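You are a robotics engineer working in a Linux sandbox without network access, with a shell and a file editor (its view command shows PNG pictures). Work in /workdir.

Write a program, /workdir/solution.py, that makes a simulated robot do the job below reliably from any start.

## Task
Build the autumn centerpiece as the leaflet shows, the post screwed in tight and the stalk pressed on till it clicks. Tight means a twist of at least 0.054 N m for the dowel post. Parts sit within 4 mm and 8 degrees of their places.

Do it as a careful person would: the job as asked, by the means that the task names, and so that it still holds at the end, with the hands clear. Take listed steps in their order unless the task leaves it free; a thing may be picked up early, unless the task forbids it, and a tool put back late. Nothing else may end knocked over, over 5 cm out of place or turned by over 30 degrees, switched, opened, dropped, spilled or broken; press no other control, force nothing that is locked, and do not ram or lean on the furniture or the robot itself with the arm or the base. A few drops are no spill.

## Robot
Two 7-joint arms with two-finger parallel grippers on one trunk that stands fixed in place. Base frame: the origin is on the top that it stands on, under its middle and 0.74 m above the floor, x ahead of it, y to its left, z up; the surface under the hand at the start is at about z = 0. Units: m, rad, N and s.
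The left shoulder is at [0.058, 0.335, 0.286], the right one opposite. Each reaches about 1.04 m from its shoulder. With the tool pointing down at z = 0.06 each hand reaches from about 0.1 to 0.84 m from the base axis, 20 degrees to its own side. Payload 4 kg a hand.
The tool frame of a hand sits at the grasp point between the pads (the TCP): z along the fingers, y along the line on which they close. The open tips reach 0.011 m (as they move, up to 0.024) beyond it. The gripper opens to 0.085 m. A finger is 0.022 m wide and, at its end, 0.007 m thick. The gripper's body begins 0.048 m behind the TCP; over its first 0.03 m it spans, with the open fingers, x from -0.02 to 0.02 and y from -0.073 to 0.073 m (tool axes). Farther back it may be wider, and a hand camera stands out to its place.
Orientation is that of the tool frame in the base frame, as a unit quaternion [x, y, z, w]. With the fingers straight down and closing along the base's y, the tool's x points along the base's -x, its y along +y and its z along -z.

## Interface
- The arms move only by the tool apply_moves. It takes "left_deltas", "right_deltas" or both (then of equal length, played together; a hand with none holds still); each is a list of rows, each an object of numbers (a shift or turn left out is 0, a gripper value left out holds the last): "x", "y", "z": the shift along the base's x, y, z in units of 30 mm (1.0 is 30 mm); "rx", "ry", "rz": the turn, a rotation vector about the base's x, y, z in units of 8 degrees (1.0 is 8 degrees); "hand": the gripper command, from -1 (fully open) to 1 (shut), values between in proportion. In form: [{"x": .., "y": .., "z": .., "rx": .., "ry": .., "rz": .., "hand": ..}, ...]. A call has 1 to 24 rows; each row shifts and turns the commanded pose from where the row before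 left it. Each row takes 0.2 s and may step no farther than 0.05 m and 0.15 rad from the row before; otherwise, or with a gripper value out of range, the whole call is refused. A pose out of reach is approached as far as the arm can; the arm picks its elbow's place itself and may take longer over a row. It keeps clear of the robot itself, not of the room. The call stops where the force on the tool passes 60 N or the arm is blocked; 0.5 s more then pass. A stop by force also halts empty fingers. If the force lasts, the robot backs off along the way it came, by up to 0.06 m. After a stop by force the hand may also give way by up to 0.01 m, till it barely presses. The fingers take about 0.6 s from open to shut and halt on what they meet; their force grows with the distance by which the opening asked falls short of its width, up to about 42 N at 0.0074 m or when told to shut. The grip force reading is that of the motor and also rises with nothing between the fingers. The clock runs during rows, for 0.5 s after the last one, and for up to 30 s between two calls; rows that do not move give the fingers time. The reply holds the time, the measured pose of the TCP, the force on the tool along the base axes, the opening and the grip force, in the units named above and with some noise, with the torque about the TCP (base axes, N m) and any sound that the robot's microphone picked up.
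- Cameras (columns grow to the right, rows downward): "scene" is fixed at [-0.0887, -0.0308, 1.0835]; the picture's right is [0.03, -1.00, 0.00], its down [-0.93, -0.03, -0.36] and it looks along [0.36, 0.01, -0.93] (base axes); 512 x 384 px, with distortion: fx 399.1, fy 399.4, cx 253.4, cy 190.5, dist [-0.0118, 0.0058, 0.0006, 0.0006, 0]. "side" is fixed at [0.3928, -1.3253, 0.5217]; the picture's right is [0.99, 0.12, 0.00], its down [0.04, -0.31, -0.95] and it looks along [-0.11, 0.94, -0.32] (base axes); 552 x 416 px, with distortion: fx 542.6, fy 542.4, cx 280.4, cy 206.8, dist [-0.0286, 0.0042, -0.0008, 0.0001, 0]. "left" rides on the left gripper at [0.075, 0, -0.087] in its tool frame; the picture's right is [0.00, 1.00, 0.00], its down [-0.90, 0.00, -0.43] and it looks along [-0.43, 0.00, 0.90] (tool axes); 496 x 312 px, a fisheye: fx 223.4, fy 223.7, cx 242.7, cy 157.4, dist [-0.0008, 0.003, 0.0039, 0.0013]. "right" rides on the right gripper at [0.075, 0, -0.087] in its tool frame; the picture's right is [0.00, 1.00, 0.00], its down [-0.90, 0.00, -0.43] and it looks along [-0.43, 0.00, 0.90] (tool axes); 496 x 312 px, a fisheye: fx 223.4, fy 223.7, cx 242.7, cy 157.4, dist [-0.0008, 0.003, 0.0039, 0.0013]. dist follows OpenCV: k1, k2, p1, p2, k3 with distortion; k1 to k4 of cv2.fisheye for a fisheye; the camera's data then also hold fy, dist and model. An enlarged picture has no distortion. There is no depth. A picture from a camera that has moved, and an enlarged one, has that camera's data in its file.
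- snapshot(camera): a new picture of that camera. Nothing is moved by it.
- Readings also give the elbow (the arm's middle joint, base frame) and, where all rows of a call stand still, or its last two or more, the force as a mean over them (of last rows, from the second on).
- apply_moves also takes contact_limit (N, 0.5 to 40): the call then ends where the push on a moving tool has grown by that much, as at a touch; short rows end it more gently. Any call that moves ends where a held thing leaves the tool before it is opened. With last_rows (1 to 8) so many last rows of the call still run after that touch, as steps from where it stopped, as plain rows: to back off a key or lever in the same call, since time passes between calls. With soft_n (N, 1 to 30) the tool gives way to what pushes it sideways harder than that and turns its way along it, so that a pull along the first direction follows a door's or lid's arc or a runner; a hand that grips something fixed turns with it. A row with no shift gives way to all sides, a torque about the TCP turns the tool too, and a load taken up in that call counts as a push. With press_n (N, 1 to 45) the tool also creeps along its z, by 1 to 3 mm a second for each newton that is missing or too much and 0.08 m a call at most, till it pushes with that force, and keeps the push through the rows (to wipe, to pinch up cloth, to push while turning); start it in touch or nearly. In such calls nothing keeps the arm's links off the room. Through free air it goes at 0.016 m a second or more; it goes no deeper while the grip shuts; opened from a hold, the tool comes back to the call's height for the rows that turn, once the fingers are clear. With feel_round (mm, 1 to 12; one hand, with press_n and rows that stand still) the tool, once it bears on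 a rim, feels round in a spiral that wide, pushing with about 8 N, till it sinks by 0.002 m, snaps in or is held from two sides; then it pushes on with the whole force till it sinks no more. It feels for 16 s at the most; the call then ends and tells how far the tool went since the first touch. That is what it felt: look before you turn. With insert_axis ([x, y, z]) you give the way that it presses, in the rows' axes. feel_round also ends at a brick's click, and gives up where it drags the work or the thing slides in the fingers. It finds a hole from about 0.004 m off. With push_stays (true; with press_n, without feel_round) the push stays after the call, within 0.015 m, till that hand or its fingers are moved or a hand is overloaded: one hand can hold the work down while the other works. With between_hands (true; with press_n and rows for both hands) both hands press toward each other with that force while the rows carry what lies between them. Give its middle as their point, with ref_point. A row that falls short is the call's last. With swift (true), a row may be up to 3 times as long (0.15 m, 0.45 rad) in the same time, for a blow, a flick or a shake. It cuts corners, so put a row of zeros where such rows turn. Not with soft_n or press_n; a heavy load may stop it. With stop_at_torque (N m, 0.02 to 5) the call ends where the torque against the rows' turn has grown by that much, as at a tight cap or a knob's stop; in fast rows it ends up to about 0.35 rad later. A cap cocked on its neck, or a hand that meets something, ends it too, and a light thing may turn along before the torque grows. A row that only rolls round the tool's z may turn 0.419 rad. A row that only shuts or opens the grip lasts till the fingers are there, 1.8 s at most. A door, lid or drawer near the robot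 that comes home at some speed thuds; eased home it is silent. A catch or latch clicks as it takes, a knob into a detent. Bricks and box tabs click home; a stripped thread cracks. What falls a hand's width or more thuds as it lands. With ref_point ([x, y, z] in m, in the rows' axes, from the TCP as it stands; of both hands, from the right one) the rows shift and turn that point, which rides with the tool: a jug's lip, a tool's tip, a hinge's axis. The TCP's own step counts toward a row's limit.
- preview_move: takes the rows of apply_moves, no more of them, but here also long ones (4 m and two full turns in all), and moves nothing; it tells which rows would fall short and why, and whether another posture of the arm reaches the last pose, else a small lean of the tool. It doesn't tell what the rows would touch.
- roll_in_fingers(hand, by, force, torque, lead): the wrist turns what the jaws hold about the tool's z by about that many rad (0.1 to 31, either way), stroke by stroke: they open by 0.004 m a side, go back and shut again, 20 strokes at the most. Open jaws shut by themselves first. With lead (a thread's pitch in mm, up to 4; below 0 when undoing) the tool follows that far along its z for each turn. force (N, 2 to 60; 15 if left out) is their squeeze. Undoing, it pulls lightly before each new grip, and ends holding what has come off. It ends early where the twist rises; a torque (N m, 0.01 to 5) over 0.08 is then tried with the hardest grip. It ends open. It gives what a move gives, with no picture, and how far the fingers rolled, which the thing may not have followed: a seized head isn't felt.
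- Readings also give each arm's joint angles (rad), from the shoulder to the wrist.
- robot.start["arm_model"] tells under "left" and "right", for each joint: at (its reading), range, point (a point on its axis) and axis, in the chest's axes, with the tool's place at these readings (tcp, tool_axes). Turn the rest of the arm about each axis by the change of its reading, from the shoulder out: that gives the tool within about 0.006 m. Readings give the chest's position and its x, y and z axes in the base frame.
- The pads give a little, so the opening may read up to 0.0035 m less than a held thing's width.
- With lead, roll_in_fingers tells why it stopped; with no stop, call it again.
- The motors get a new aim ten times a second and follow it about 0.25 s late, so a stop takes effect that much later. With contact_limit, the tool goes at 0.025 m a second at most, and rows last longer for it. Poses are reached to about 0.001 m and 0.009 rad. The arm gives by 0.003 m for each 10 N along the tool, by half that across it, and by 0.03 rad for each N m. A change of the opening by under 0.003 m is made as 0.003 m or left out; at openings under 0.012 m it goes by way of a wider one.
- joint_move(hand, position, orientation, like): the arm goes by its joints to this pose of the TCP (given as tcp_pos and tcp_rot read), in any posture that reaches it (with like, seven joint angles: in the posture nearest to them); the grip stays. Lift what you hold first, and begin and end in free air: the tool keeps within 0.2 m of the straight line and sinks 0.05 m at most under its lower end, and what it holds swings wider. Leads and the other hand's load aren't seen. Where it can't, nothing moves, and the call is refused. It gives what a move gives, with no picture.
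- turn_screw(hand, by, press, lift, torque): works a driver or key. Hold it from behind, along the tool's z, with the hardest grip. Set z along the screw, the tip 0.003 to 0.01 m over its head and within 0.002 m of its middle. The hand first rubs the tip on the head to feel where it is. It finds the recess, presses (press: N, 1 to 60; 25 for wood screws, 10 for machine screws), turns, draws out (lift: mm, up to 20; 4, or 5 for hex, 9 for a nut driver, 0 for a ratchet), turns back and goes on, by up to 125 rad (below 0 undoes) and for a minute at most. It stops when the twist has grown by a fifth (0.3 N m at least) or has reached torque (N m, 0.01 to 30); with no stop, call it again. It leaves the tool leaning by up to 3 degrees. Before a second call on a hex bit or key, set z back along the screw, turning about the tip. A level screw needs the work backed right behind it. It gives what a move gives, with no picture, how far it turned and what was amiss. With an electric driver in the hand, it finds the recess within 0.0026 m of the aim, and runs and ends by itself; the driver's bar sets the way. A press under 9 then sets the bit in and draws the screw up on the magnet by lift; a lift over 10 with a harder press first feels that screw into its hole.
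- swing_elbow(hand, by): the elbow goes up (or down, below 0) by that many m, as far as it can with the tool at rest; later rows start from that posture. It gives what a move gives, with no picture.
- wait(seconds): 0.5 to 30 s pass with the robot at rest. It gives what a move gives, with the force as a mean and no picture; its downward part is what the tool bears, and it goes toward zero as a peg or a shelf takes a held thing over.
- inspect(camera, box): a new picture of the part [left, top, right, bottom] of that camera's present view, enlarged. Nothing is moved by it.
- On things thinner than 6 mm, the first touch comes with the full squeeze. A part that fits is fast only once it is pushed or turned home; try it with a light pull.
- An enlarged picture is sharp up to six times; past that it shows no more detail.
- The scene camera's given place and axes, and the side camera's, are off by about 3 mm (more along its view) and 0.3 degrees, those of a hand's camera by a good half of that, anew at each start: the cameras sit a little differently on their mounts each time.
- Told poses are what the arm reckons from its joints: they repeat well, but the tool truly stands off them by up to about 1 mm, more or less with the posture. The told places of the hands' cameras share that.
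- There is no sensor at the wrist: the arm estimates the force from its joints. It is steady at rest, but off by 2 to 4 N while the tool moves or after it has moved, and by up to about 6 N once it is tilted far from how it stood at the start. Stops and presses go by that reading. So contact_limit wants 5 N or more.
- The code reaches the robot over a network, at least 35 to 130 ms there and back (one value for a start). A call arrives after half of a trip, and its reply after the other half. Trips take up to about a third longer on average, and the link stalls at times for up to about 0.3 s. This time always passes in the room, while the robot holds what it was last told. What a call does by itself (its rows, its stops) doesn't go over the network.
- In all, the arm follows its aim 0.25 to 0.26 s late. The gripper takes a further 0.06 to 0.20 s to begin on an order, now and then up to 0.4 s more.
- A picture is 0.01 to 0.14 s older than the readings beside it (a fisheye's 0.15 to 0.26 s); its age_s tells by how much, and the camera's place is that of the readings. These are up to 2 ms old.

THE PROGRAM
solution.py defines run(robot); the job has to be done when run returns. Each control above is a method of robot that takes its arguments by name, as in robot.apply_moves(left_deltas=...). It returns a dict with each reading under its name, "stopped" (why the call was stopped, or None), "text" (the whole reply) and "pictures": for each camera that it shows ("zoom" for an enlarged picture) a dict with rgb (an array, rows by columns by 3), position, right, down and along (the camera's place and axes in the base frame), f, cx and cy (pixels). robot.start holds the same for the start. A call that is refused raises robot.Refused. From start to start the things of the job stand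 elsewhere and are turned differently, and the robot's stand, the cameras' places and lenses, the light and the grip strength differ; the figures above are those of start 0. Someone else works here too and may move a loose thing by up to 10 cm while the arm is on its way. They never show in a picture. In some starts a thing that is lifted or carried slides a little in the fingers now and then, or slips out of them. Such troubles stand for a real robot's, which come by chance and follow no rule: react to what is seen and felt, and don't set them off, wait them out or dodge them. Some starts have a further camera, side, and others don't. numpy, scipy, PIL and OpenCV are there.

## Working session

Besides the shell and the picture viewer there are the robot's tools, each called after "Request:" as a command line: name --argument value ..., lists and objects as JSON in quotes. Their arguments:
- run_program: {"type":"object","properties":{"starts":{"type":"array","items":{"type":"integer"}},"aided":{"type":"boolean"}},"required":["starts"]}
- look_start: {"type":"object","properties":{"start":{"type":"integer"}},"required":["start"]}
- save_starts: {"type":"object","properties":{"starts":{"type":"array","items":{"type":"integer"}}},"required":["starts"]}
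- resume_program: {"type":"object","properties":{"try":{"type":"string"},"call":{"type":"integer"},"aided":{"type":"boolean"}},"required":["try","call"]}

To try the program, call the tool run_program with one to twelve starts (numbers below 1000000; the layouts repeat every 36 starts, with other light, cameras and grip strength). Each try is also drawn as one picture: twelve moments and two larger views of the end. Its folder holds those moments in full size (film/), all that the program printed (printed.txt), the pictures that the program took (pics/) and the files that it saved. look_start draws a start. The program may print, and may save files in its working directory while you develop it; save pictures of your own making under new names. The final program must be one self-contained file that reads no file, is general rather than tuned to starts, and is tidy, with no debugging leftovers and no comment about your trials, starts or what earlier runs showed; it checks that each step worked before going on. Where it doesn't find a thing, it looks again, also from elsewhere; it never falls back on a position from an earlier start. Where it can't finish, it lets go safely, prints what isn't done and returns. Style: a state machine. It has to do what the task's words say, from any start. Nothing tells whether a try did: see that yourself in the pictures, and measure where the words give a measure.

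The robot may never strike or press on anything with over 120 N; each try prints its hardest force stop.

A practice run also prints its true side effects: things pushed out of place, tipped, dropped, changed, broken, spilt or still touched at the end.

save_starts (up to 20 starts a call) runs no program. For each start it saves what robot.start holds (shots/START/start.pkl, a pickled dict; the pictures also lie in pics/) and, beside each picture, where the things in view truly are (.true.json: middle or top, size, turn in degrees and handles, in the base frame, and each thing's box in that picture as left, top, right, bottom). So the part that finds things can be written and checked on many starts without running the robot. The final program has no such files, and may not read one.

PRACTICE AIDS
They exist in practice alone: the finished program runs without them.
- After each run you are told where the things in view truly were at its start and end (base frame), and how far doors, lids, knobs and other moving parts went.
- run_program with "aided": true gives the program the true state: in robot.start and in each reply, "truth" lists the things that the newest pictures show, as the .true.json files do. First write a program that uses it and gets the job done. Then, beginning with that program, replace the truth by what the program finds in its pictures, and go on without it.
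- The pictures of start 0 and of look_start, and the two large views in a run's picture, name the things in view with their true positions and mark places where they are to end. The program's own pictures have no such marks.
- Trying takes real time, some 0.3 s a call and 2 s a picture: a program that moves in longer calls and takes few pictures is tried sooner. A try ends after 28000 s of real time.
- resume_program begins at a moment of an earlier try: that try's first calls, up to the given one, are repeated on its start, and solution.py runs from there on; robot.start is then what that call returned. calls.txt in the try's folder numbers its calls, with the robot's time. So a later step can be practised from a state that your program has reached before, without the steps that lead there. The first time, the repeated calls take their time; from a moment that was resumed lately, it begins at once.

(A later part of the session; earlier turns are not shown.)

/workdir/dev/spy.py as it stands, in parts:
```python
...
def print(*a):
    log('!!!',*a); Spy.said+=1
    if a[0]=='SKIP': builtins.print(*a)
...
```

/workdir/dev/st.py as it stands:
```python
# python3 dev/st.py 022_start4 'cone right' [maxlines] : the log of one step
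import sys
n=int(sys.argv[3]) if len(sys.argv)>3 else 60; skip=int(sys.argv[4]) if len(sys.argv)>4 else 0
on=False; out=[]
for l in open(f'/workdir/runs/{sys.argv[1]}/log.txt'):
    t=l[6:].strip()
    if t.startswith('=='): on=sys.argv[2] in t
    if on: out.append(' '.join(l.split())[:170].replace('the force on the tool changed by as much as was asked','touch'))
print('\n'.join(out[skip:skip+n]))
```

Request:
run_program --starts '[82,83,84,85]' --aided true

```text
start 82: the program ran to its end; ended at 2010 s after 1256 calls; force stops 0; side effects: none; picture: runs/029_start82/film.png
truly, at the start (base frame, m): centerpiece plank middle [0.243, -0.075, 0.016], turned 128.0 degrees; large wooden leaf middle [0.345, 0.191, 0.021], turned -90.0 degrees; orange wooden pumpkin middle [0.226, 0.148, 0.03], turned -145.0 degrees; small wooden leaf middle [0.347, -0.321, 0.021], turned -90.0 degrees; lilac wooden pumpkin middle [0.214, -0.296, 0.027], turned 112.0 degrees; cream wooden pumpkin middle [0.466, 0.169, 0.023], turned -171.0 degrees; candle holder middle [0.115, 0.2, 0.016], turned 133.0 degrees; dinner candle middle [0.445, 0.302, 0.063], turned -90.0 degrees; pegged pine cone middle [0.347, 0.302, 0.044], turned -90.0 degrees; candle holder middle [0.287, -0.334, 0.025], turned -140.0 degrees; dinner candle middle [0.445, -0.43, 0.063], turned -90.0 degrees; pegged pine cone middle [0.479, -0.498, 0.035], turned 42.0 degrees; red silk dahlia middle [0.255, 0.302, 0.04], turned -90.0 degrees; yellow silk dahlia middle [0.153, -0.528, 0.031], turned 91.0 degrees; pink silk dahlia middle [0.125, -0.4, 0.031], turned 172.0 degrees; dowel post middle [0.445, 0.23, 0.078], turned -90.0 degrees
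truly, at the end (base frame, m): centerpiece plank middle [0.243, -0.075, 0.016], turned 128.0 degrees; large wooden leaf middle [0.231, -0.083, 0.033], turned -52.0 degrees; orange wooden pumpkin middle [0.232, -0.085, 0.057], turned -159.0 degrees; small wooden leaf middle [0.23, -0.083, 0.08], turned -51.0 degrees; lilac wooden pumpkin middle [0.231, -0.084, 0.1], turned -134.0 degrees; cream wooden pumpkin middle [0.466, 0.169, 0.023], turned -171.0 degrees; candle holder middle [0.092, 0.22, 0.018], turned 152.0 degrees; dinner candle middle [0.445, 0.302, 0.063], turned -90.0 degrees; pegged pine cone middle [0.173, -0.038, 0.048], turned 166.0 degrees; candle holder middle [0.287, -0.334, 0.025], turned -140.0 degrees; dinner candle middle [0.359, 0.061, 0.054], turned -157.0 degrees; pegged pine cone middle [0.263, -0.151, 0.048], turned 35.0 degrees; red silk dahlia middle [0.312, -0.097, 0.046], turned -33.0 degrees; yellow silk dahlia middle [0.153, -0.528, 0.031], turned 91.0 degrees; pink silk dahlia middle [0.237, -0.002, 0.046], turned -74.0 degrees; dowel post middle [0.231, -0.084, 0.09], turned -135.0 degrees
SKIP candle at holder left
SKIP yellow dahlia at dahlia middle
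SKIP yellow dahlia at dahlia middle

start 83: the program ran to its end; ended at 1218 s after 741 calls; force stops 0; side effects: none; picture: runs/029_start83/film.png
truly, at the start (base frame, m): centerpiece plank middle [0.268, -0.001, 0.016], turned -36.0 degrees; large wooden leaf middle [0.345, 0.291, 0.021], turned -90.0 degrees; orange wooden pumpkin middle [0.25, 0.324, 0.03], turned -98.0 degrees; small wooden leaf middle [0.347, -0.221, 0.021], turned -90.0 degrees; lilac wooden pumpkin middle [0.055, -0.207, 0.018], turned 149.0 degrees; cream wooden pumpkin middle [0.419, 0.282, 0.023], turned -134.0 degrees; candle holder middle [0.251, 0.431, 0.025], turned -70.0 degrees; dinner candle middle [0.445, 0.402, 0.063], turned -90.0 degrees; pegged pine cone middle [0.317, 0.421, 0.044], turned -104.0 degrees; candle holder middle [0.438, -0.423, 0.017], turned 0.0 degrees; dinner candle middle [0.445, -0.33, 0.063], turned -90.0 degrees; pegged pine cone middle [0.499, -0.356, 0.035], turned -96.0 degrees; red silk dahlia middle [0.146, 0.253, 0.031], turned 141.0 degrees; yellow silk dahlia middle [0.252, -0.28, 0.04], turned -90.0 degrees; pink silk dahlia middle [0.212, -0.353, 0.04], turned 174.0 degrees; dowel post middle [0.445, 0.33, 0.078], turned -90.0 degrees
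truly, at the end (base frame, m): centerpiece plank middle [0.268, 0.0, 0.016], turned -36.0 degrees; large wooden leaf middle [0.278, 0.011, 0.033], turned 144.0 degrees; orange wooden pumpkin middle [0.277, 0.012, 0.057], turned -44.0 degrees; small wooden leaf middle [0.276, 0.012, 0.08], turned -36.0 degrees; lilac wooden pumpkin middle [0.277, 0.012, 0.1], turned 32.0 degrees; cream wooden pumpkin middle [0.419, 0.282, 0.023], turned -134.0 degrees; candle holder middle [0.251, 0.431, 0.025], turned -70.0 degrees; dinner candle middle [0.445, 0.402, 0.063], turned -90.0 degrees; pegged pine cone middle [0.229, 0.068, 0.048], turned 11.0 degrees; candle holder middle [0.438, -0.423, 0.017], turned 0.0 degrees; dinner candle middle [0.444, -0.329, 0.063], turned -91.0 degrees; pegged pine cone middle [0.346, -0.017, 0.048], turned -57.0 degrees; red silk dahlia middle [0.196, 0.004, 0.046], turned 44.0 degrees; yellow silk dahlia middle [0.24, -0.038, 0.046], turned 78.0 degrees; pink silk dahlia middle [0.294, -0.068, 0.046], turned -177.0 degrees; dowel post middle [0.277, 0.012, 0.09], turned -141.0 degrees

start 84: the program ran to its end; ended at 1183 s after 707 calls; force stops 0; side effects: none; picture: runs/029_start84/film.png
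truly, at the start (base frame, m): centerpiece plank middle [0.25, -0.111, 0.016], turned 160.0 degrees; large wooden leaf middle [0.295, 0.141, 0.021], turned -90.0 degrees; orange wooden pumpkin middle [0.075, 0.073, 0.021], turned 175.0 degrees; small wooden leaf middle [0.297, -0.371, 0.021], turned -90.0 degrees; lilac wooden pumpkin middle [0.165, -0.326, 0.027], turned 57.0 degrees; cream wooden pumpkin middle [0.371, 0.079, 0.023], turned -14.0 degrees; candle holder middle [0.201, 0.145, 0.025], turned 145.0 degrees; dinner candle middle [0.395, 0.252, 0.063], turned -90.0 degrees; pegged pine cone middle [0.34, 0.278, 0.044], turned -143.0 degrees; candle holder middle [0.277, -0.513, 0.025], turned -176.0 degrees; dinner candle middle [0.395, -0.48, 0.063], turned -90.0 degrees; pegged pine cone middle [0.603, -0.408, 0.021], turned 85.0 degrees; red silk dahlia middle [0.096, 0.158, 0.031], turned 55.0 degrees; yellow silk dahlia middle [0.069, -0.427, 0.031], turned 72.0 degrees; pink silk dahlia middle [0.162, -0.506, 0.04], turned -21.0 degrees; dowel post middle [0.395, 0.18, 0.078], turned -90.0 degrees
truly, at the end (base frame, m): centerpiece plank middle [0.25, -0.111, 0.016], turned 160.0 degrees; large wooden leaf middle [0.245, -0.126, 0.033], turned 160.0 degrees; orange wooden pumpkin middle [0.244, -0.126, 0.057], turned -19.0 degrees; small wooden leaf middle [0.244, -0.125, 0.08], turned -20.0 degrees; lilac wooden pumpkin middle [0.244, -0.125, 0.1], turned 81.0 degrees; cream wooden pumpkin middle [0.371, 0.079, 0.023], turned -14.0 degrees; candle holder middle [0.201, 0.145, 0.025], turned 145.0 degrees; dinner candle middle [0.395, 0.252, 0.063], turned -90.0 degrees; pegged pine cone middle [0.306, -0.166, 0.048], turned -119.0 degrees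; candle holder middle [0.277, -0.513, 0.025], turned -176.0 degrees; dinner candle middle [0.395, -0.48, 0.063], turned -90.0 degrees; pegged pine cone middle [0.171, -0.116, 0.048], turned -163.0 degrees; red silk dahlia middle [0.319, -0.095, 0.046], turned 96.0 degrees; yellow silk dahlia middle [0.266, -0.067, 0.046], turned 172.0 degrees; pink silk dahlia middle [0.208, -0.053, 0.046], turned -175.0 degrees; dowel post middle [0.244, -0.125, 0.09], turned -122.0 degrees

start 85: the program ran to its end; ended at 1231 s after 772 calls; force stops 0; side effects: none; picture: runs/029_start85/film.png
truly, at the start (base frame, m): centerpiece plank middle [0.301, 0.018, 0.016], turned 132.0 degrees; large wooden leaf middle [0.345, 0.291, 0.021], turned -90.0 degrees; orange wooden pumpkin middle [0.258, 0.26, 0.03], turned -90.0 degrees; small wooden leaf middle [0.342, -0.215, 0.021], turned -89.0 degrees; lilac wooden pumpkin middle [0.192, -0.198, 0.022], turned -65.0 degrees; cream wooden pumpkin middle [0.433, 0.225, 0.023], turned 164.0 degrees; candle holder middle [0.252, 0.33, 0.025], turned -90.0 degrees; dinner candle middle [0.445, 0.402, 0.063], turned -90.0 degrees; pegged pine cone middle [0.347, 0.402, 0.044], turned -90.0 degrees; candle holder middle [0.379, -0.365, 0.025], turned 12.0 degrees; dinner candle middle [0.441, -0.323, 0.063], turned -89.0 degrees; pegged pine cone middle [0.435, -0.228, 0.044], turned -89.0 degrees; red silk dahlia middle [0.152, 0.224, 0.031], turned 158.0 degrees; yellow silk dahlia middle [0.243, -0.314, 0.04], turned -91.0 degrees; pink silk dahlia middle [0.173, -0.448, 0.031], turned 152.0 degrees; dowel post middle [0.445, 0.33, 0.078], turned -90.0 degrees
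truly, at the end (base frame, m): centerpiece plank middle [0.299, 0.018, 0.016], turned 132.0 degrees; large wooden leaf middle [0.289, 0.007, 0.033], turned 132.0 degrees; orange wooden pumpkin middle [0.289, 0.008, 0.057], turned 139.0 degrees; small wooden leaf middle [0.288, 0.008, 0.08], turned -50.0 degrees; lilac wooden pumpkin middle [0.288, 0.008, 0.1], turned -129.0 degrees; cream wooden pumpkin middle [0.433, 0.225, 0.023], turned 164.0 degrees; candle holder middle [0.252, 0.33, 0.025], turned -90.0 degrees; dinner candle middle [0.445, 0.402, 0.063], turned -90.0 degrees; pegged pine cone middle [0.324, -0.057, 0.048], turned -123.0 degrees; candle holder middle [0.379, -0.365, 0.025], turned 12.0 degrees; dinner candle middle [0.441, -0.323, 0.063], turned -89.0 degrees; pegged pine cone middle [0.227, 0.05, 0.048], turned 68.0 degrees; red silk dahlia middle [0.37, 0.0, 0.046], turned -109.0 degrees; yellow silk dahlia middle [0.334, 0.049, 0.046], turned 115.0 degrees; pink silk dahlia middle [0.289, 0.089, 0.046], turned -61.0 degrees; dowel post middle [0.288, 0.008, 0.09], turned -149.0 degrees
```

```bash
cd /workdir; python3 dev/sum.py 029 | cut -c1-260; python3 dev/t24.py | grep 029; python3 dev/st.py 029_start85 'small leaf' 40 | grep -v preview
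```

```text
# 82 2010 END 0 real 1944
    large leaf | check: lies askew; grasp: the fingers missed the large leaf; carry: STOP: the held thing left the tool x2; ~leaf x2
    holder left | check: does not sit
    candle left | locate: is not where it was; carry: min() iterable argument is empty x6; ~candle; SKIP candle at holder left
    orange | ~candle
    dahlia right | check: does not sit; locate: is not where it was
    dahlia left | check: does not sit; locate: is not where it was x8
    dahlia middle | check: does not sit x2; locate: is not where it was x3; grasp: the fingers missed the yellow dahlia x9; ~holder x3; grasp: has moved x6; SKIP yellow dahlia at dahlia middle x2
    small leaf | check: lies askew
    cone right | check: does not sit; locate: is not where it was
    cone left | check: does not sit; locate: is not where it was
# 83 1218 END 0 real 1260
    large leaf | check: lies askew; grasp: the fingers missed the large leaf
    dahlia right | check: does not sit; locate: is not where it was
    dahlia left | check: does not sit; locate: is not where it was; insert: has turned in the fingers x3; ~dahlia
    dahlia middle | check: does not sit; locate: is not where it was; grasp: has moved
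    cone right | check: does not sit; locate: is not where it was
    cone left | check: does not sit; locate: is not where it was x2
    small leaf | check: lies askew
# 84 1183 END 0 real 1219
    large leaf | check: lies askew
    dahlia right | check: does not sit; locate: is not where it was
    dahlia left | check: does not sit; locate: is not where it was
    dahlia middle | check: does not sit; locate: is not where it was
    cone right | check: does not sit; locate: is not where it was
    cone left | check: does not sit; locate: is not where it was
    orange | locate: the left arm fell short by 0.129 m
    small leaf | check: lies askew
# 85 1231 END 0 real 1240
    large leaf | grasp: STOP: touch; check: lies askew; grasp: the fingers missed the large leaf x2
    dahlia right | check: does not sit; locate: is not where it was x2
    dahlia left | check: does not sit; locate: is not where it was
    dahlia middle | check: does not sit; locate: is not where it was x2
    cone right | check: does not sit; locate: is not where it was
    cone left | check: does not sit; locate: is not where it was
    small leaf | check: lies askew
029_start82 ins:large 0 che:large 8 ins:large 0 che:large 0 fit [-0.1] | ins:small 1 che:small 7 che:small 7 che:small 7 ins:small 0 che:small 1 fit [0.9]
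029_start83 ins:large 0 che:large 7 ins:large 0 che:large 0 fit [0.2] | ins:small 0 che:small 7 ins:small 0 che:small 0 fit [0.3]
029_start84 ins:large 0 che:large -7 ins:large 0 che:large 0 fit [0.3] | ins:small 0 che:small 6 ins:small -1 che:small 0 fit [0.2]
029_start85 ins:large 0 che:large -6 loc:large -8 loc:large -3 ins:large 0 che:large 0 fit [-0.1] | ins:small 0 che:small 7 ins:small 0 che:small -2 fit [-2.0]
1056 == small leaf at post #642 real 1052
1076 locate small leaf pics [169, 170] 1.29(1.25)+0.93 err [-0.8 -1.3 -1.2] tilt 0/0
1076 plan right tilt -24 price 0.0 w 40 cost 2.8+2.5 open 56 drop 12 #656
1097 load d[-0.0 -0.2 0.2] 0.6deg small leaf pics [173] 1.00(1.00)+0.76 err [-0.3 -0.8 -0.8] tilt 1/2
1107 guide post pics [174, 175] 0.79(0.76)+0.50 err [-0.0 -1.0 -0.4] tilt 0/0
1107 load d[ 0.2 -0.0 0.1] 0.9deg small leaf pics [176] 0.83(0.83)+0.51 err [ 1.0 -1.3 -1.0] tilt 2/1
1111 load d[ 0.0 -0.0 0.0] 0.2deg small leaf pics [177] 0.88(0.88)+0.53 err [ 0.5 -0.7 -1.2] tilt 0/1
1111 guide post pics [174, 175, 177] 0.78(0.76)+0.50 err [ 0.0 -0.9 -0.3] tilt 0/0
1115 insert foot z 150.2 F [ 0.8 -0.1 1.5] w 39.4 #684
1119 lower foot z 90.7 F [-0.4 0.0 0.0] w 39.4 #686
1120 SKEWED 7
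1123 FAILED small leaf pics [178] 0.97(0.97)+0.43 err [ 0.6 -1.1 0.5] tilt 0/0
1123 !!! check: the small leaf lies askew
1123 recover #690
1126 == small leaf at post #692 real 1123
1134 locate small leaf pics [179, 180] 0.90(1.03)+0.72 err [-0.1 -0.2 0.3] tilt 0/0
1134 plan right tilt 38 price 5.3 w 40 cost 8.5+1.8 open 56 drop 8 #701
1148 load d[-0.1 -0.0 0.1] 0.4deg small leaf pics [183] 0.82(0.82)+0.51 err [-0.5 -0.5 -0.2] tilt 0/0
1153 guide post pics [184, 185] 0.76(0.76)+0.50 err [-0.5 -0.1 -0.4] tilt 0/0
1153 load d[-0.1 -0.1 0.1] 0.2deg small leaf pics [186] 1.08(1.08)+0.70 err [-0.9 0.5 -0.2] tilt 0/0
1157 load d[-0.1 0.0 0.1] 0.2deg small leaf pics [187] 1.08(1.08)+0.76 err [-0.4 0.0 -0.5] tilt 1/1
1157 guide post pics [184, 185, 187] 0.73(0.65)+0.50 err [-0.5 -0.1 -0.4] tilt 0/0
1162 insert foot z 149.7 F [0.5 1.2 0.3] w 39.4 #723
1166 lower foot z 86.3 F [0.8 1.1 0.7] w 39.4 #725
1169 check small leaf pics [188] 1.05(1.05)+0.68 err [-0.4 -0.1 0.6] tilt 0/0
```

```bash
cd /workdir; python3 dev/st.py 029_start82 'yellow' 70 | grep -v preview
```

```text
1061 == review yellow dahlia at dahlia middle #674
1067 FAILED yellow dahlia pics [177, 178] 0.43(0.41)+0.02 err [125.4 481.8 22.1] tilt 2/0
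1067 !!! check: the yellow dahlia does not sit
1067 recover #680
1070 == yellow dahlia at dahlia middle #682 real 1074
1075 FAILED yellow dahlia pics [179, 180] 0.29(0.41)+0.02 err [123.8 480.4 18.9] tilt 0/0
1075 !!! locate: the yellow dahlia is not where it was
1075 recover #688
1079 == yellow dahlia at dahlia middle #690 real 1083
1079 search #690
1082 == yellow dahlia at dahlia middle #693 real 1087
1091 FAILED yellow dahlia pics [184, 183] 0.96(0.85)+0.24 err [-53.1 731.6 -18.0] tilt 60/0
1091 !!! locate: the yellow dahlia is not where it was
1091 recover #700
1097 == yellow dahlia at dahlia middle #702 real 1102
1104 locate yellow dahlia pics [186, 187] 1.05(0.93)+0.30 err [-38.7 719.9 -6.2] tilt 1/0
1113 plan right tilt 20 price 0.0 w 41 cost 0.3+1.2 open 52 drop 0 #712
1133 FAILED yellow dahlia pics [186, 187, 189] 1.14(0.96)+0.29 err [-37.6 720.8 -8.0] tilt 2/0
1133 !!! grasp: the fingers missed the yellow dahlia
1133 recover #722
1136 == yellow dahlia at dahlia middle #724 real 1132
1157 ~~ moved candle holder [115.0 200.0 16.0] -> [127.0 205.0 16.0] tilt 0 0 yaw 133.0 117.0
1160 locate yellow dahlia pics [190, 191] 0.95(1.12)+0.26 err [-27.2 728.5 -11.6] tilt 1/0
1160 plan left tilt 30 price 0.3 w 41 cost 0.7+1.6 open 52 drop 0 #738
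1168 FAILED yellow dahlia pics [193] 0.65(0.65)+0.17 err [-29.0 728.6 -11.5] tilt 1/0
1168 !!! grasp: the yellow dahlia has moved
1168 recover #740
1171 == yellow dahlia at dahlia middle #742 real 1158
1178 locate yellow dahlia pics [194, 195] 1.13(0.93)+0.27 err [-23.5 723.4 -2.4] tilt 0/0
1178 plan left tilt 30 price 0.3 w 41 cost 0.4+1.4 open 52 drop 0 #751
1192 FAILED yellow dahlia pics [194, 195, 197] 1.00(0.85)+0.24 err [-24.9 723.9 -2.8] tilt 2/0
1192 !!! grasp: the fingers missed the yellow dahlia
1192 recover #757
1194 == yellow dahlia at dahlia middle #759 real 1179
1201 locate yellow dahlia pics [198, 199] 1.04(1.13)+0.32 err [-26.2 727.9 -11.4] tilt 5/0
1201 plan left tilt 20 price 0.0 w 41 cost 0.8+1.2 open 52 drop 0 #767
1214 FAILED yellow dahlia pics [198, 199, 201] 1.17(0.98)+0.30 err [-26.1 728.3 -12.2] tilt 6/0
1214 !!! grasp: the fingers missed the yellow dahlia
1214 recover #773
1217 == yellow dahlia at dahlia middle #775 real 1198
1220 ~~ moved candle holder [127.0 205.0 16.0] -> [101.0 223.0 18.0] tilt 0 61 yaw 117.0 111.0
1223 locate yellow dahlia pics [202, 203] 1.28(1.29)+0.19 err [-57.1 755.1 -17.4] tilt 60/0
1235 plan right tilt 30 price 0.3 w 41 cost 1.2+1.3 open 52 drop 0 #785
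1252 FAILED yellow dahlia pics [202, 203, 205] 1.08(0.70)+0.24 err [-57.8 755.8 -18.7] tilt 60/0
1252 !!! grasp: the fingers missed the yellow dahlia
1252 recover #793
1255 == yellow dahlia at dahlia middle #795 real 1230
1276 ~~ moved candle holder [101.0 223.0 18.0] -> [ 91.0 219.0 18.0] tilt 61 62 yaw 111.0 152.0
1278 locate yellow dahlia pics [206, 207] 1.23(1.19)+0.16 err [-64.8 748.3 -15.6] tilt 61/0
1278 plan left tilt -30 price 2.1 w 41 cost 2.4+1.5 open 52 drop 0 #809
1292 FAILED yellow dahlia pics [206, 207, 209] 1.20(1.13)+0.16 err [-64.8 748.4 -15.8] tilt 61/0
1292 !!! grasp: the fingers missed the yellow dahlia
1292 recover #815
1295 == yellow dahlia at dahlia middle #817 real 1263
1302 locate yellow dahlia pics [210, 211] 1.31(1.33)+0.19 err [-62.9 750.1 -16.8] tilt 58/0
1302 plan left tilt 30 price 1.8 w 41 cost 3.6+1.0 open 52 drop 0 #825
1316 FAILED yellow dahlia pics [213] 0.73(0.73)+0.31 err [-63.3 755.5 -16.9] tilt 58/0
1316 !!! grasp: the yellow dahlia has moved
1316 recover #829
1318 !!! SKIP yellow dahlia at dahlia middle
1448 == review yellow dahlia at dahlia middle #926
1472 FAILED yellow dahlia pics [239, 240] 0.50(0.48)+0.00 err [116.2 474.8 16.5] tilt 4/0
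1472 !!! check: the yellow dahlia does not sit
1472 recover #937
1475 == yellow dahlia at dahlia middle #939 real 1439
1480 FAILED yellow dahlia pics [241, 242] 0.27(0.37)+0.00 err [124.2 472.9 13.1] tilt 0/0
1480 !!! locate: the yellow dahlia is not where it was
1480 recover #945
1484 == yellow dahlia at dahlia middle #947 real 1446
1494 locate yellow dahlia pics [244, 245] 1.34(1.27)+0.23 err [-62.6 747.2 -14.6] tilt 60/0
```

```bash
cd /workdir; for s in 82 83 85; do echo "--- $s"; python3 dev/st.py 029_start$s 'large leaf' 75 | grep -v preview | grep -v "guide\|load d" | cut -c1-150; done
```

```text
--- 82
195 == large leaf at post #72 real 256
205 locate large leaf pics [23, 24] 1.39(1.38)+1.00 err [-0.4 -1.4 -0.9] tilt 0/0
205 plan left tilt 34 price 0.6 w 48 cost 3.1+3.4 open 64 drop 12 #82
234 insert foot z 150.6 F [-0.4 0.6 -0.5] w 47.7 #104
240 lower foot z 43.5 F [1.0 0.4 0.1] w 47.7 #106
241 SKEWED 7
245 FAILED large leaf pics [32] 1.40(1.40)+0.92 err [ 1.4 -1.6 -0.5] tilt 0/0
245 !!! check: the large leaf lies askew
245 recover #110
248 == large leaf at post #112 real 323
272 locate large leaf pics [33, 34] 1.33(1.33)+0.89 err [ 1.1 -0.6 -1.5] tilt 0/0
272 plan right tilt -24 price 10.9 w 48 cost 13.8+2.0 open 64 drop 4 #127
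290 FAILED large leaf pics [33, 34, 36] 1.23(1.16)+0.86 err [ 1.3 -0.9 -2.0] tilt 0/0
290 !!! grasp: the fingers missed the large leaf
290 recover #136
294 == large leaf at post #138 real 360
305 locate large leaf pics [37, 38] 1.36(1.32)+0.90 err [ 1.0 -1.0 -0.5] tilt 0/0
305 plan right tilt 44 price 7.5 w 48 cost 9.7+1.5 open 64 drop 4 #148
330 apply_moves #164 stopped in row 5 (right hand): the held thing left the tool F [ 1.1 -0.8 0.4] z 211.6
330 !!! carry: the right arm was stopped on its way: stopped in row 5 (right hand): the held thing left the tool; the commanded pose is now the measur
330 recover #164
333 == large leaf at post #166 real 395
333 search #166
340 ~~ moved large wooden leaf [268.0 -59.0 184.0] -> [ 284.0 -113.0 34.0] tilt 1 180 yaw 128.0 -41.0
340 == large leaf at post #170 real 400
348 locate large leaf pics [44, 45] 1.41(1.37)+1.00 err [ 0.7 -0.4 -0.9] tilt 0/180
361 plan left tilt 34 price 6.9 w 48 cost 9.7+4.5 open 64 drop 12 #182
382 apply_moves #197 stopped in row 5 (left hand): the held thing left the tool F [ 0.0 0.0 -1.2] z 212.5
382 !!! carry: the left arm was stopped on its way: stopped in row 5 (left hand): the held thing left the tool; the commanded pose is now the measured
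382 recover #197
384 == large leaf at post #199 real 437
384 search #199
388 ~~ moved large wooden leaf [180.0 -92.0 184.0] -> [ 289.0 -117.0 34.0] tilt 180 0 yaw -52.0 113.0
388 == large leaf at post #202 real 440
409 locate large leaf pics [51, 52] 1.40(1.37)+1.00 err [-0.2 1.9 -0.5] tilt 0/0
409 plan right tilt 38 price 7.2 w 48 cost 9.5+2.0 open 64 drop 4 #215
452 insert foot z 150.0 F [ 0.5 1.2 -0.6] w 47.1 #241
459 lower foot z 35.2 F [ 0.9 0.5 -0.2] w 47.1 #243
463 check large leaf pics [60] 1.36(1.36)+0.88 err [ 0.5 -0.6 -0.6] tilt 0/0
--- 83
204 == large leaf at post #75 real 257
214 locate large leaf pics [25, 26] 1.39(1.34)+1.00 err [ 0.8 -0.9 -1.4] tilt 0/0
214 plan left tilt 34 price 0.6 w 48 cost 3.4+3.3 open 64 drop 12 #85
243 insert foot z 149.7 F [-0.2 -2.1 3.5] w 47.7 #107
250 lower foot z 43.0 F [-1.4 -1.3 2.7] w 47.7 #109
251 SKEWED 7
254 FAILED large leaf pics [34] 1.39(1.39)+0.90 err [ 1.1 -0.3 -0.9] tilt 0/0
254 !!! check: the large leaf lies askew
254 recover #113
257 == large leaf at post #115 real 321
275 locate large leaf pics [35, 36] 1.51(1.51)+0.89 err [-0.8 -1.4 -1.5] tilt 0/0
275 plan right tilt -24 price 10.9 w 48 cost 13.8+1.8 open 64 drop 4 #127
295 FAILED large leaf pics [35, 36, 38] 1.10(0.52)+0.86 err [-0.7 -1.4 -1.6] tilt 0/0
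295 !!! grasp: the fingers missed the large leaf
295 recover #135
299 == large leaf at post #137 real 355
310 locate large leaf pics [39, 40] 1.38(1.36)+0.91 err [ 0.7 -1.5 -0.6] tilt 0/0
310 plan right tilt 44 price 7.5 w 48 cost 9.8+1.5 open 64 drop 4 #147
345 insert foot z 149.3 F [-1.3 -0.7 4.3] w 47.7 #171
352 lower foot z 35.1 F [-1.2 -0.2 5.0] w 47.7 #173
356 check large leaf pics [48] 1.35(1.35)+0.91 err [-1.1 -0.3 -0.9] tilt 0/0
--- 85
203 == large leaf at post #77 real 258
214 locate large leaf pics [25, 26] 1.36(1.31)+1.00 err [-0.4 -1.0 -1.1] tilt 0/0
214 plan left tilt 34 price 0.6 w 48 cost 3.2+3.3 open 64 drop 12 #87
228 apply_moves #93 stopped in row 2 (left hand): touch F [-0.1 -0.8 0.2] z 36.9
228 FAILED large leaf pics [25, 26, 28] 1.35(1.30)+1.00 err [-0.3 -1.2 -0.8] tilt 0/0
228 !!! grasp: the left arm was stopped on its way: stopped in row 2 (left hand): touch; the commanded pose now lies on th
228 recover #93
231 == large leaf at post #95 real 291
240 locate large leaf pics [29, 30] 1.39(1.38)+1.00 err [-0.7 -1.0 -1.1] tilt 0/0
240 plan left tilt 38 price 0.9 w 48 cost 3.9+2.9 open 64 drop 12 #105
273 insert foot z 149.6 F [ 0.1 -1.9 1.6] w 47.6 #129
280 lower foot z 43.7 F [ 0.7 -1.0 -0.2] w 47.6 #131
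280 SKEWED -7
284 FAILED large leaf pics [38] 1.38(1.38)+0.92 err [-1.8 1.8 -1.3] tilt 0/0
284 !!! check: the large leaf lies askew
284 recover #135
287 == large leaf at post #137 real 357
304 locate large leaf pics [39, 40] 1.17(1.13)+0.89 err [-1.4 1.1 -1.4] tilt 0/0
304 plan right tilt -24 price 10.9 w 48 cost 13.8+1.8 open 64 drop 4 #149
325 FAILED large leaf pics [39, 40, 42] 1.22(1.16)+0.87 err [-1.3 1.1 -1.4] tilt 0/0
325 !!! grasp: the fingers missed the large leaf
325 recover #158
328 == large leaf at post #160 real 388
337 locate large leaf pics [43, 44] 1.48(1.45)+0.88 err [-1.3 0.9 -1.3] tilt 0/0
350 plan left tilt 44 price 14.1 w 48 cost 15.8+1.3 open 64 drop 4 #174
366 apply_moves #182 stopped in row 1 (left hand): the held thing left the tool F [-0.3 -1.3 0.1] z 61.3
367 FAILED large leaf pics [43, 44, 46] 1.34(1.30)+0.90 err [-1.3 0.9 -0.9] tilt 0/0
367 !!! grasp: the fingers missed the large leaf
367 recover #183
369 == large leaf at post #185 real 416
387 locate large leaf pics [47, 48] 1.33(1.31)+0.89 err [-1.7 0.3 -1.6] tilt 0/0
387 plan right tilt -24 price 10.9 w 48 cost 13.9+1.8 open 64 drop 4 #197
426 insert foot z 150.6 F [-0.9 -0.8 1.7] w 47.6 #223
432 lower foot z 35.6 F [ 0.9 -0.3 1.3] w 47.6 #225
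436 check large leaf pics [56] 1.30(1.30)+0.84 err [-0.8 0.0 -0.2] tilt 0/0
```

```bash
cd /workdir; python3 dev/rv.py 029_start82 44,45,51,52 4 nomarks
```

```text
(no output)
```

View /workdir/m.png

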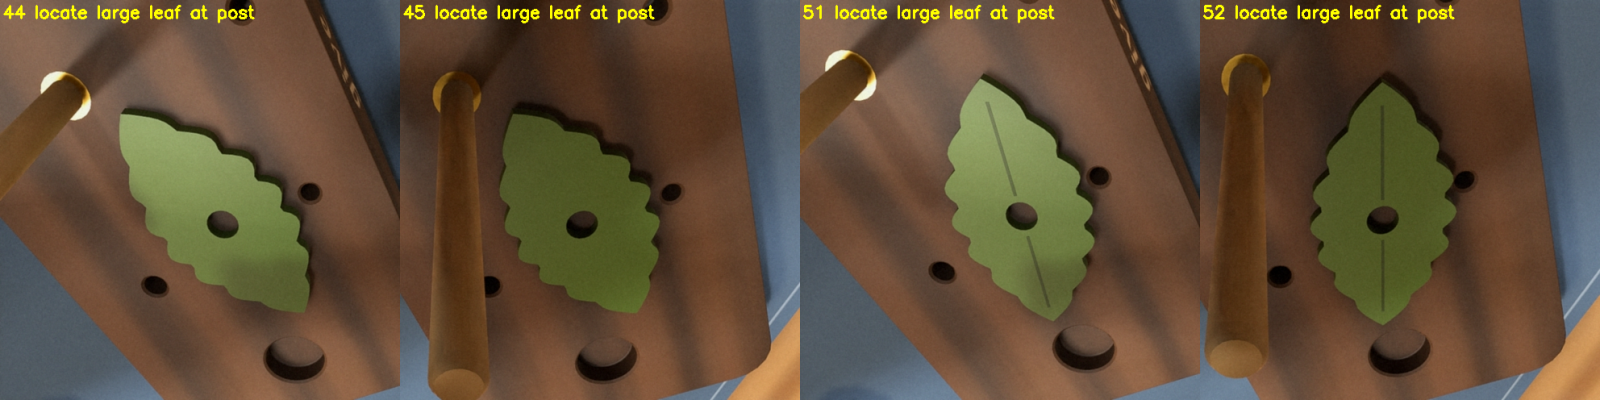

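```bash
cd /workdir; ls; ls dev; ls runs | head -12; ls runs/001*/pics | head -30
```

```text
dev
m.png
m0.png
m1.png
pics
runs
shots
solution.py
src
start0
tt.py
tt.txt
__pycache__
body.py
build.py
cast.py
collect.py
cstat.py
data.py
dl.py
drop.py
ed.py
ends.py
exp1.py
exp2.py
exp3.py
exp4.py
exp5.py
exp6.py
fake.py
geo.py
gripfig.py
h.py
held_set.py
held_view.py
lab.py
label.py
landings.py
mc.py
mont.py
offsets.pkl
osurvey.py
prof.py
rv.py
samples.pkl
skew.py
slides.py
sol.py
spy.py
st.py
stalks.pkl
stalks.py
stats.py
sum.py
t1.py
t10.py
t11.py
t12.py
t13.py
t14.py
t15.py
t16.py
t17.py
t18.py
t19.py
t19e.py
t2.py
t20.py
t21.py
t22.py
t23.py
t24.py
t3.py
t4.py
t5.py
t6.py
t7.pkl
t7.py
t7r.py
t8.py
t9.py
train.py
truth.py
vm.py
vt.py
002_start0
004_start0
005_start0
006_start0
006_start1
006_start2
007_start0
008_start0
008_start12
008_start18
008_start20
008_start5ls: cannot access 'runs/001*/pics': No such file or directory
```

```bash
cd /workdir; ls runs/002_start0/pics | head -40; cat dev/exp1.py | head -40; cat dev/landings.py
```

```text
000_left.json
000_left.png
000_right.json
000_right.png
000_scene.json
000_scene.png
000_side.json
000_side.png
001_zoom.json
001_zoom.png
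002_zoom.json
002_zoom.png
003_zoom.json
003_zoom.png
004_zoom.json
004_zoom.png
005_zoom.json
005_zoom.png
006_zoom.json
006_zoom.png
007_zoom.json
007_zoom.png
def run(robot):
    L,R=make_arms(robot); room=true_room(robot.start['truth'])
    log([p.kind.name for p in room.loose])
    post=[p for p in room.loose if p.kind is POST][0]
    seat=room.plank@Pose([*HOLES['post'][:2],PLANK_TOP-POST.enters])
    plan=plans(L,room,post,seat)[0]
    L.travel(plan.pick.raised(0.04),room,plan.opening); show(L,'hover')
    shot(L,post.pose.out([0,0,0.12]),0.04,'pre')
    r=L.slide(plan.pick,0.015); show(L,'down',r)
    r=L.set_fingers(0); show(L,'closed',r)
    room.loose.remove(post); L.load=Part(POST,L.pose.inverse()@post.pose)
    r=L.slide(plan.pick.raised(0.04),0.01); show(L,'lift',r)
    L.travel(plan.place.raised(0.025),room); show(L,'over')
    mouth=seat.p+POST.enters*UP
    shot(L,mouth+0.01*UP,0.03,'own')
    for az in (100,110,90,120,70):
        P=eye_pose(mouth,az,33,0.24,-8)
        if R.reaches(R.route_from_here(P,room)): break
    log('eye',az,P.p)
    try: R.travel(P,room)
    except Trouble as e: log(e)
    shot(R,mouth+0.015*UP,0.03,'other')
    r=L.slide(plan.place.raised(0.012),0.01); show(L,'near',r)
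    shot(R,mouth+0.015*UP,0.03,'other')
    r=L.slide(plan.place.raised(-0.003),0.003,contact_limit=6); show(L,'touch',r,plan.place)
    shot(R,mouth+0.015*UP,0.03,'other')
    shot(L,mouth+0.01*UP,0.03,'own')
    r=L.call('apply_moves',left_deltas=[{}]*3,press_n=8,feel_round=4); show(L,'feel',r,plan.place); L.aim=L.pose
    shot(R,mouth+0.015*UP,0.03,'other')
    for i in range(3):
        r=L.call('roll_in_fingers',hand='left',by=20,force=15,torque=0.07,lead=1.0); show(L,'roll',r,plan.place); L.aim=L.pose
        log(r['text'])
        shot(R,mouth+0.015*UP,0.03,'other')
        if r['stopped'] or 'tight' in r['text'] or 'twist' in r['text']: break
    r=L.set_fingers(0.03)
    r=L.slide(L.pose.raised(0.06)); show(L,'up',r)
    shot(R,mouth+0.06*UP,0.09,'other')
import sys,glob,re
D={}
for run in sys.argv[1].split(','):
  for f in sorted(glob.glob(f'/workdir/runs/{run}_start*/log.txt')):
    n=0; step=None
    for l in open(f):
        t=l[6:].strip()
        if t.startswith('=='): step=t[3:].split(' at ')[0].split()[-1] if 'dahlia' in t else t[3:].split(' at ')[0]; n=0
        if t.startswith('guide'): n+=1
        if t.startswith('insert foot') or t.startswith('!!! insert'): D.setdefault(step,[]).append(n-2); n=0
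for k,v in D.items(): print(k,''.join(str(min(x,9)) for x in v))
```

```bash
cd /workdir; python3 - <<'E'
import cv2,numpy as np,glob
ims=[cv2.imread(f) for f in sorted(glob.glob('runs/002_start0/pics/*_zoom.png'))]
print([i.shape for i in ims])
ims=[cv2.resize(i,(400,300)) for i in ims]+[np.zeros((300,400,3),np.uint8)]
cv2.imwrite('m.png',np.vstack([np.hstack(ims[:4]),np.hstack(ims[4:8])]))
E
```

```text
[(384, 512, 3), (496, 496, 3), (384, 512, 3), (384, 512, 3), (384, 512, 3), (417, 552, 3), (417, 552, 3)]
```

View /workdir/m.png

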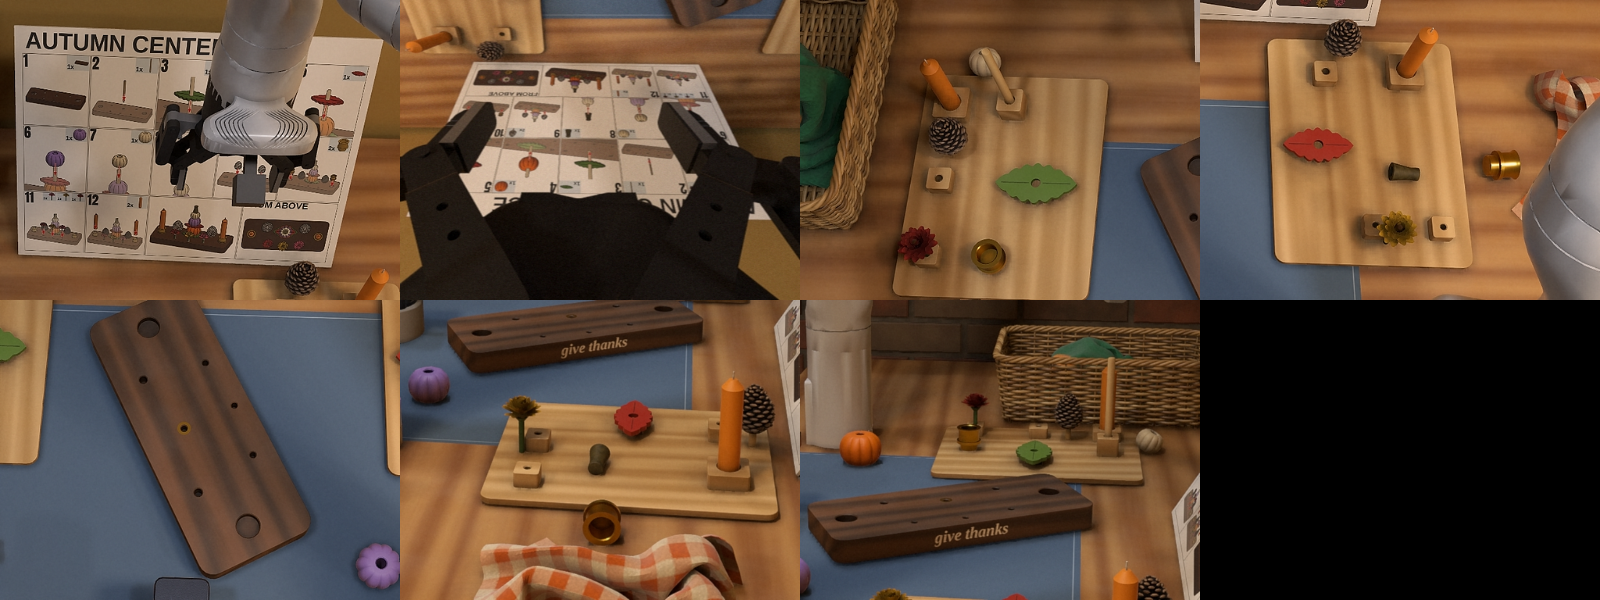

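```bash
cd /workdir; grep -h "~~ moved.*leaf" runs/02*/log.txt | grep -v "stops so" | awk '{print}' | cut -c1-140 | head -50; grep -h "left the tool" runs/02[0-5]*/log.txt | grep -c '!!!'; sed -n 1,140p src/c_vision.py
```

```text
  296     ~~ moved large wooden leaf [347.0 289.0  46.0] -> [346.0 289.0  21.0] tilt 1 0 yaw 90.0 90.0
  385     ~~ moved large wooden leaf [345.0  91.0  56.0] -> [275.0 -51.0   3.0] tilt 1 0 yaw -90.0 -71.0
  295     ~~ moved large wooden leaf [346.0 241.0  56.0] -> [269.0 -41.0  34.0] tilt 2 0 yaw -90.0 -149.0
  407     ~~ moved small wooden leaf [ 347.0 -221.0   55.0] -> [ 362.0 -166.0   11.0] tilt 1 12 yaw -90.0 -89.0
  278     ~~ moved large wooden leaf [345.0 191.0  56.0] -> [254.0   5.0  34.0] tilt 2 0 yaw -90.0 121.0
  270     ~~ moved large wooden leaf [295.0 191.0  56.0] -> [311.0  75.0  34.0] tilt 1 0 yaw -90.0 -81.0
  396     ~~ moved large wooden leaf [346.0 292.0  50.0] -> [346.0 292.0  21.0] tilt 1 0 yaw 90.0 90.0
  432     ~~ moved large wooden leaf [346.0 291.0  50.0] -> [346.0 291.0  21.0] tilt 1 0 yaw 90.0 90.0
  469     ~~ moved large wooden leaf [347.0 291.0  49.0] -> [346.0 291.0  21.0] tilt 1 0 yaw 90.0 90.0
  507     ~~ moved large wooden leaf [346.0 291.0  50.0] -> [346.0 292.0  21.0] tilt 0 0 yaw 90.0 90.0
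  258     ~~ moved large wooden leaf [295.0 141.0  56.0] -> [300.0 110.0  19.0] tilt 2 10 yaw -90.0 -102.0
  377     ~~ moved small wooden leaf [ 347.0 -421.0   56.0] -> [ 363.0 -396.0   18.0] tilt 1 17 yaw -90.0 -79.0
  261     ~~ moved large wooden leaf [294.0 191.0  56.0] -> [283.0  85.0   8.0] tilt 1 6 yaw -90.0 -74.0
  439     ~~ moved small wooden leaf [ 297.0 -271.0   56.0] -> [314.0 -81.0   3.0] tilt 1 0 yaw -90.0 -74.0
  479     ~~ moved small wooden leaf [314.0 -81.0   3.0] -> [324.0 -67.0   3.0] tilt 0 0 yaw -74.0 -48.0
  548     ~~ moved small wooden leaf [324.0 -67.0   3.0] -> [316.0 -71.0   3.0] tilt 0 0 yaw -48.0 -52.0
  263     ~~ moved large wooden leaf [295.0 191.0  56.0] -> [271.0 -49.0  34.0] tilt 0 0 yaw -90.0 -71.0
  390     ~~ moved small wooden leaf [ 347.0 -420.0   56.0] -> [ 221.0 -133.0    3.0] tilt 1 0 yaw -90.0 -84.0
  494     ~~ moved small wooden leaf [ 221.0 -133.0    3.0] -> [ 203.0 -147.0    3.0] tilt 0 0 yaw -84.0 -43.0
  340     ~~ moved large wooden leaf [268.0 -59.0 184.0] -> [ 284.0 -113.0   34.0] tilt 1 180 yaw 128.0 -41.0
  388     ~~ moved large wooden leaf [180.0 -92.0 184.0] -> [ 289.0 -117.0   34.0] tilt 180 0 yaw -52.0 113.0
10


# ---------------------------------------------------------------- pictures

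def behind_fingers(eye, points, opening):
    """Whether the gripper is in the line of sight to these points. All in the tool frame."""
    y, z = opening / 2, fingertip(opening)
    way = np.where(abs(points - eye) < 1e-9, 1e-9, points - eye)
    boxes = [((-0.02, -0.075, -0.2), (0.02, 0.075, z - 0.062))]
    for side in (1, -1):
        boxes += [((-0.0115, side * (y + 0.0004), z - 0.04), (0.0115, side * (y + 0.013), z + 0.0005)),
                  ((-0.02, side * (y + 0.003), z - 0.065), (0.02, side * (y + 0.03), z - 0.036))]
    hidden = np.zeros(way.shape[:-1], bool)
    for corner, opposite in boxes:
        first, second = (corner - eye) / way, (opposite - eye) / way
        enter, leave = np.minimum(first, second).max(-1), np.maximum(first, second).min(-1)
        hidden |= (enter < leave) & (enter < 1) & (leave > 0)
    return hidden


class Picture:
    """An enlarged, undistorted picture of a hand's camera."""

    def __init__(self, data, camera, tool, opening, focus, load=None, cast=0.0):
        self.camera, self.tool, self.opening, self.focus, self.load = camera, tool, opening, focus, load
        self.f, self.centre = data['f'], np.array([data['cx'], data['cy']])
        self.size = np.array(data['rgb'].shape[1::-1])
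        red, green, blue = cv2.split(np.log(cv2.GaussianBlur(data['rgb'].astype(np.float32), (0, 0), 0.8) + 8))
        self.tones = np.dstack([2.2 * (red - green), 1.5 * (blue - green), green])
        self.cast, self.shares = cast, None

    def recast(self, cast):
        self.cast, self.shares = cast, None

    def project(self, points):
        local = self.camera.into(points)
        return self.f * local[..., :2] / np.maximum(local[..., 2:], 0.01) + self.centre

    def rays(self, pixels):
        flat = (np.asarray(pixels) - self.centre) / self.f
        return unit(np.concatenate([flat, np.ones_like(flat[..., :1])], -1) @ self.camera.axes.T)

    def at_height(self, pixels, z):
        rays = self.rays(pixels)
        return self.camera.p + rays * (z - self.camera.p[2]) / np.minimum(rays[..., 2:], -0.02)

    def scale(self, points):
        """Pixels to the metre there."""
        return self.f / np.maximum(self.camera.into(points)[..., 2], 0.01)

    def shows(self, points, border=0):
        pixels = self.project(points)
        within = ((pixels > border) & (pixels < self.size - 1 - border)).all(-1)
        return within & ~behind_fingers(self.tool.into(self.camera.p), self.tool.into(points), self.opening)

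    def looks(self):
        """At half size: warmth, tint, lightness and roughness, less the camera's cast."""
        redness, blueness, green = cv2.split(self.tones / np.float32([2.2, 1.5, 1]))
        light = green + redness / 2
        zoom = 1000 / self.scale(self.focus)
        coarse = cv2.resize(cv2.GaussianBlur(light, (0, 0), 0.4 / zoom), None, fx=zoom, fy=zoom)
        rough = cv2.GaussianBlur(np.sqrt(np.maximum(cv2.cornerMinEigenVal(coarse, 7), 0)), (0, 0), 1.0)
        maps = 0.55 * redness - 0.83 * blueness, 0.83 * redness + 0.55 * blueness, light, np.log(rough + 0.01)
        return np.dstack([cv2.resize(one, self.size // 2, interpolation=cv2.INTER_AREA) for one in maps]) - self.cast

    def colour(self, names):
        """For each pixel, the chance that it has one of these colours."""
        if self.shares is None:
            self.shares = colour_shares(self.looks().astype(np.float32))
            self.shares['glare'] = cv2.resize(np.clip((self.tones[..., 2] - 5.53) / 0.03, 0, 1), self.size // 2)
        return cv2.resize(np.minimum(sum(self.shares[name] for name in names), 1), self.size)


def sample(image, pixels):
    pixels = np.asarray(pixels, np.float32)
    return cv2.remap(image, pixels[..., 0], pixels[..., 1], cv2.INTER_LINEAR, borderMode=cv2.BORDER_REPLICATE)


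def colour_at(points, colours, pictures):
    """The chance that the points have one of the colours; not a number where no picture shows them."""
    points = points.reshape(-1, *points.shape[-2:])
    seen = np.array([picture.shows(points) for picture in pictures])
    values = np.array([sample(picture.colour(colours), picture.project(points)) for picture in pictures])
    return (values * seen).sum(0) / np.where(seen.any(0), seen.sum(0), np.nan)


# ---------------------------------------------------------------- the edges that a thing should show

DARKER, GREENER = np.array([0, 0, -2.0]), np.array([-1.8, -2.2, 0])


@dataclass
class Edges:
    points: np.ndarray
    along: np.ndarray       # direction of the edge
    outward: np.ndarray     # away from the thing's own colour
    slack: np.ndarray       # how far the real edge may stray
    outer: np.ndarray       # whether it borders on the background
    hint: np.ndarray        # how the tones inside it differ from those outside, where that is known

    def only(self, keep):
        return Edges(*(values[keep] for values in vars(self).values()))


def make_edges(points, along, outward, slack, outer, hint=0.0):
    along, outward, hint = (np.broadcast_to(vector, points.shape) for vector in (along, outward, hint))
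    return Edges(points, along, outward, np.broadcast_to(slack, len(points)), np.broadcast_to(outer, len(points)), hint)


def joined(pieces):
    return Edges(*(np.concatenate(values) for values in zip(*(vars(piece).values() for piece in pieces))))


def circle(centre, radius, spacing, slack, outer, hint=0.0):
    out = heading(np.linspace(0, 2 * np.pi, max(10, int(2 * np.pi * radius / spacing)), endpoint=False))
    return make_edges(centre + radius * out, np.cross(UP, out), out, slack, outer, hint)


def rim_edges(kind, eye, spacing):
    """The rims of the holes in the face that is turned to the eye."""
    pieces = []
    for x, y, z, radius in kind.rims:
        face, sign = (kind.height, 1) if z > kind.height / 2 else (0.0, -1)
        if sign * (eye[2] - face) > 0.15 * np.linalg.norm(eye - [x, y, face]):
            dark = radius < 0.007 < kind.height
            rim = circle([x, y, z], radius, min(spacing, 0.0012), 0.0002, False, DARKER * dark)
            crossing = rim.points + (eye - rim.points) * ((face - z) / (eye[2] - z))
            pieces.append(rim.only(np.linalg.norm(crossing[:, :2] - [x, y], axis=1) < radius + abs(face - z) + 1e-6))
    return pieces


def flat_edges(kind, eye, spacing):
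    corners = np.vstack([kind.outline, kind.outline[:1]])
    run = np.r_[0, np.cumsum(np.linalg.norm(np.diff(corners, axis=0), axis=1))]
    stops = np.arange(spacing / 2, run[-1], spacing)

    def walk(by):
        return np.stack([np.interp(by % run[-1], run, corners[:, i]) for i in (0, 1)] + [0 * by], -1)
    foot, along = walk(stops), unit(walk(stops + 0.001) - walk(stops - 0.001))
    outward = np.cross(along, UP)
```

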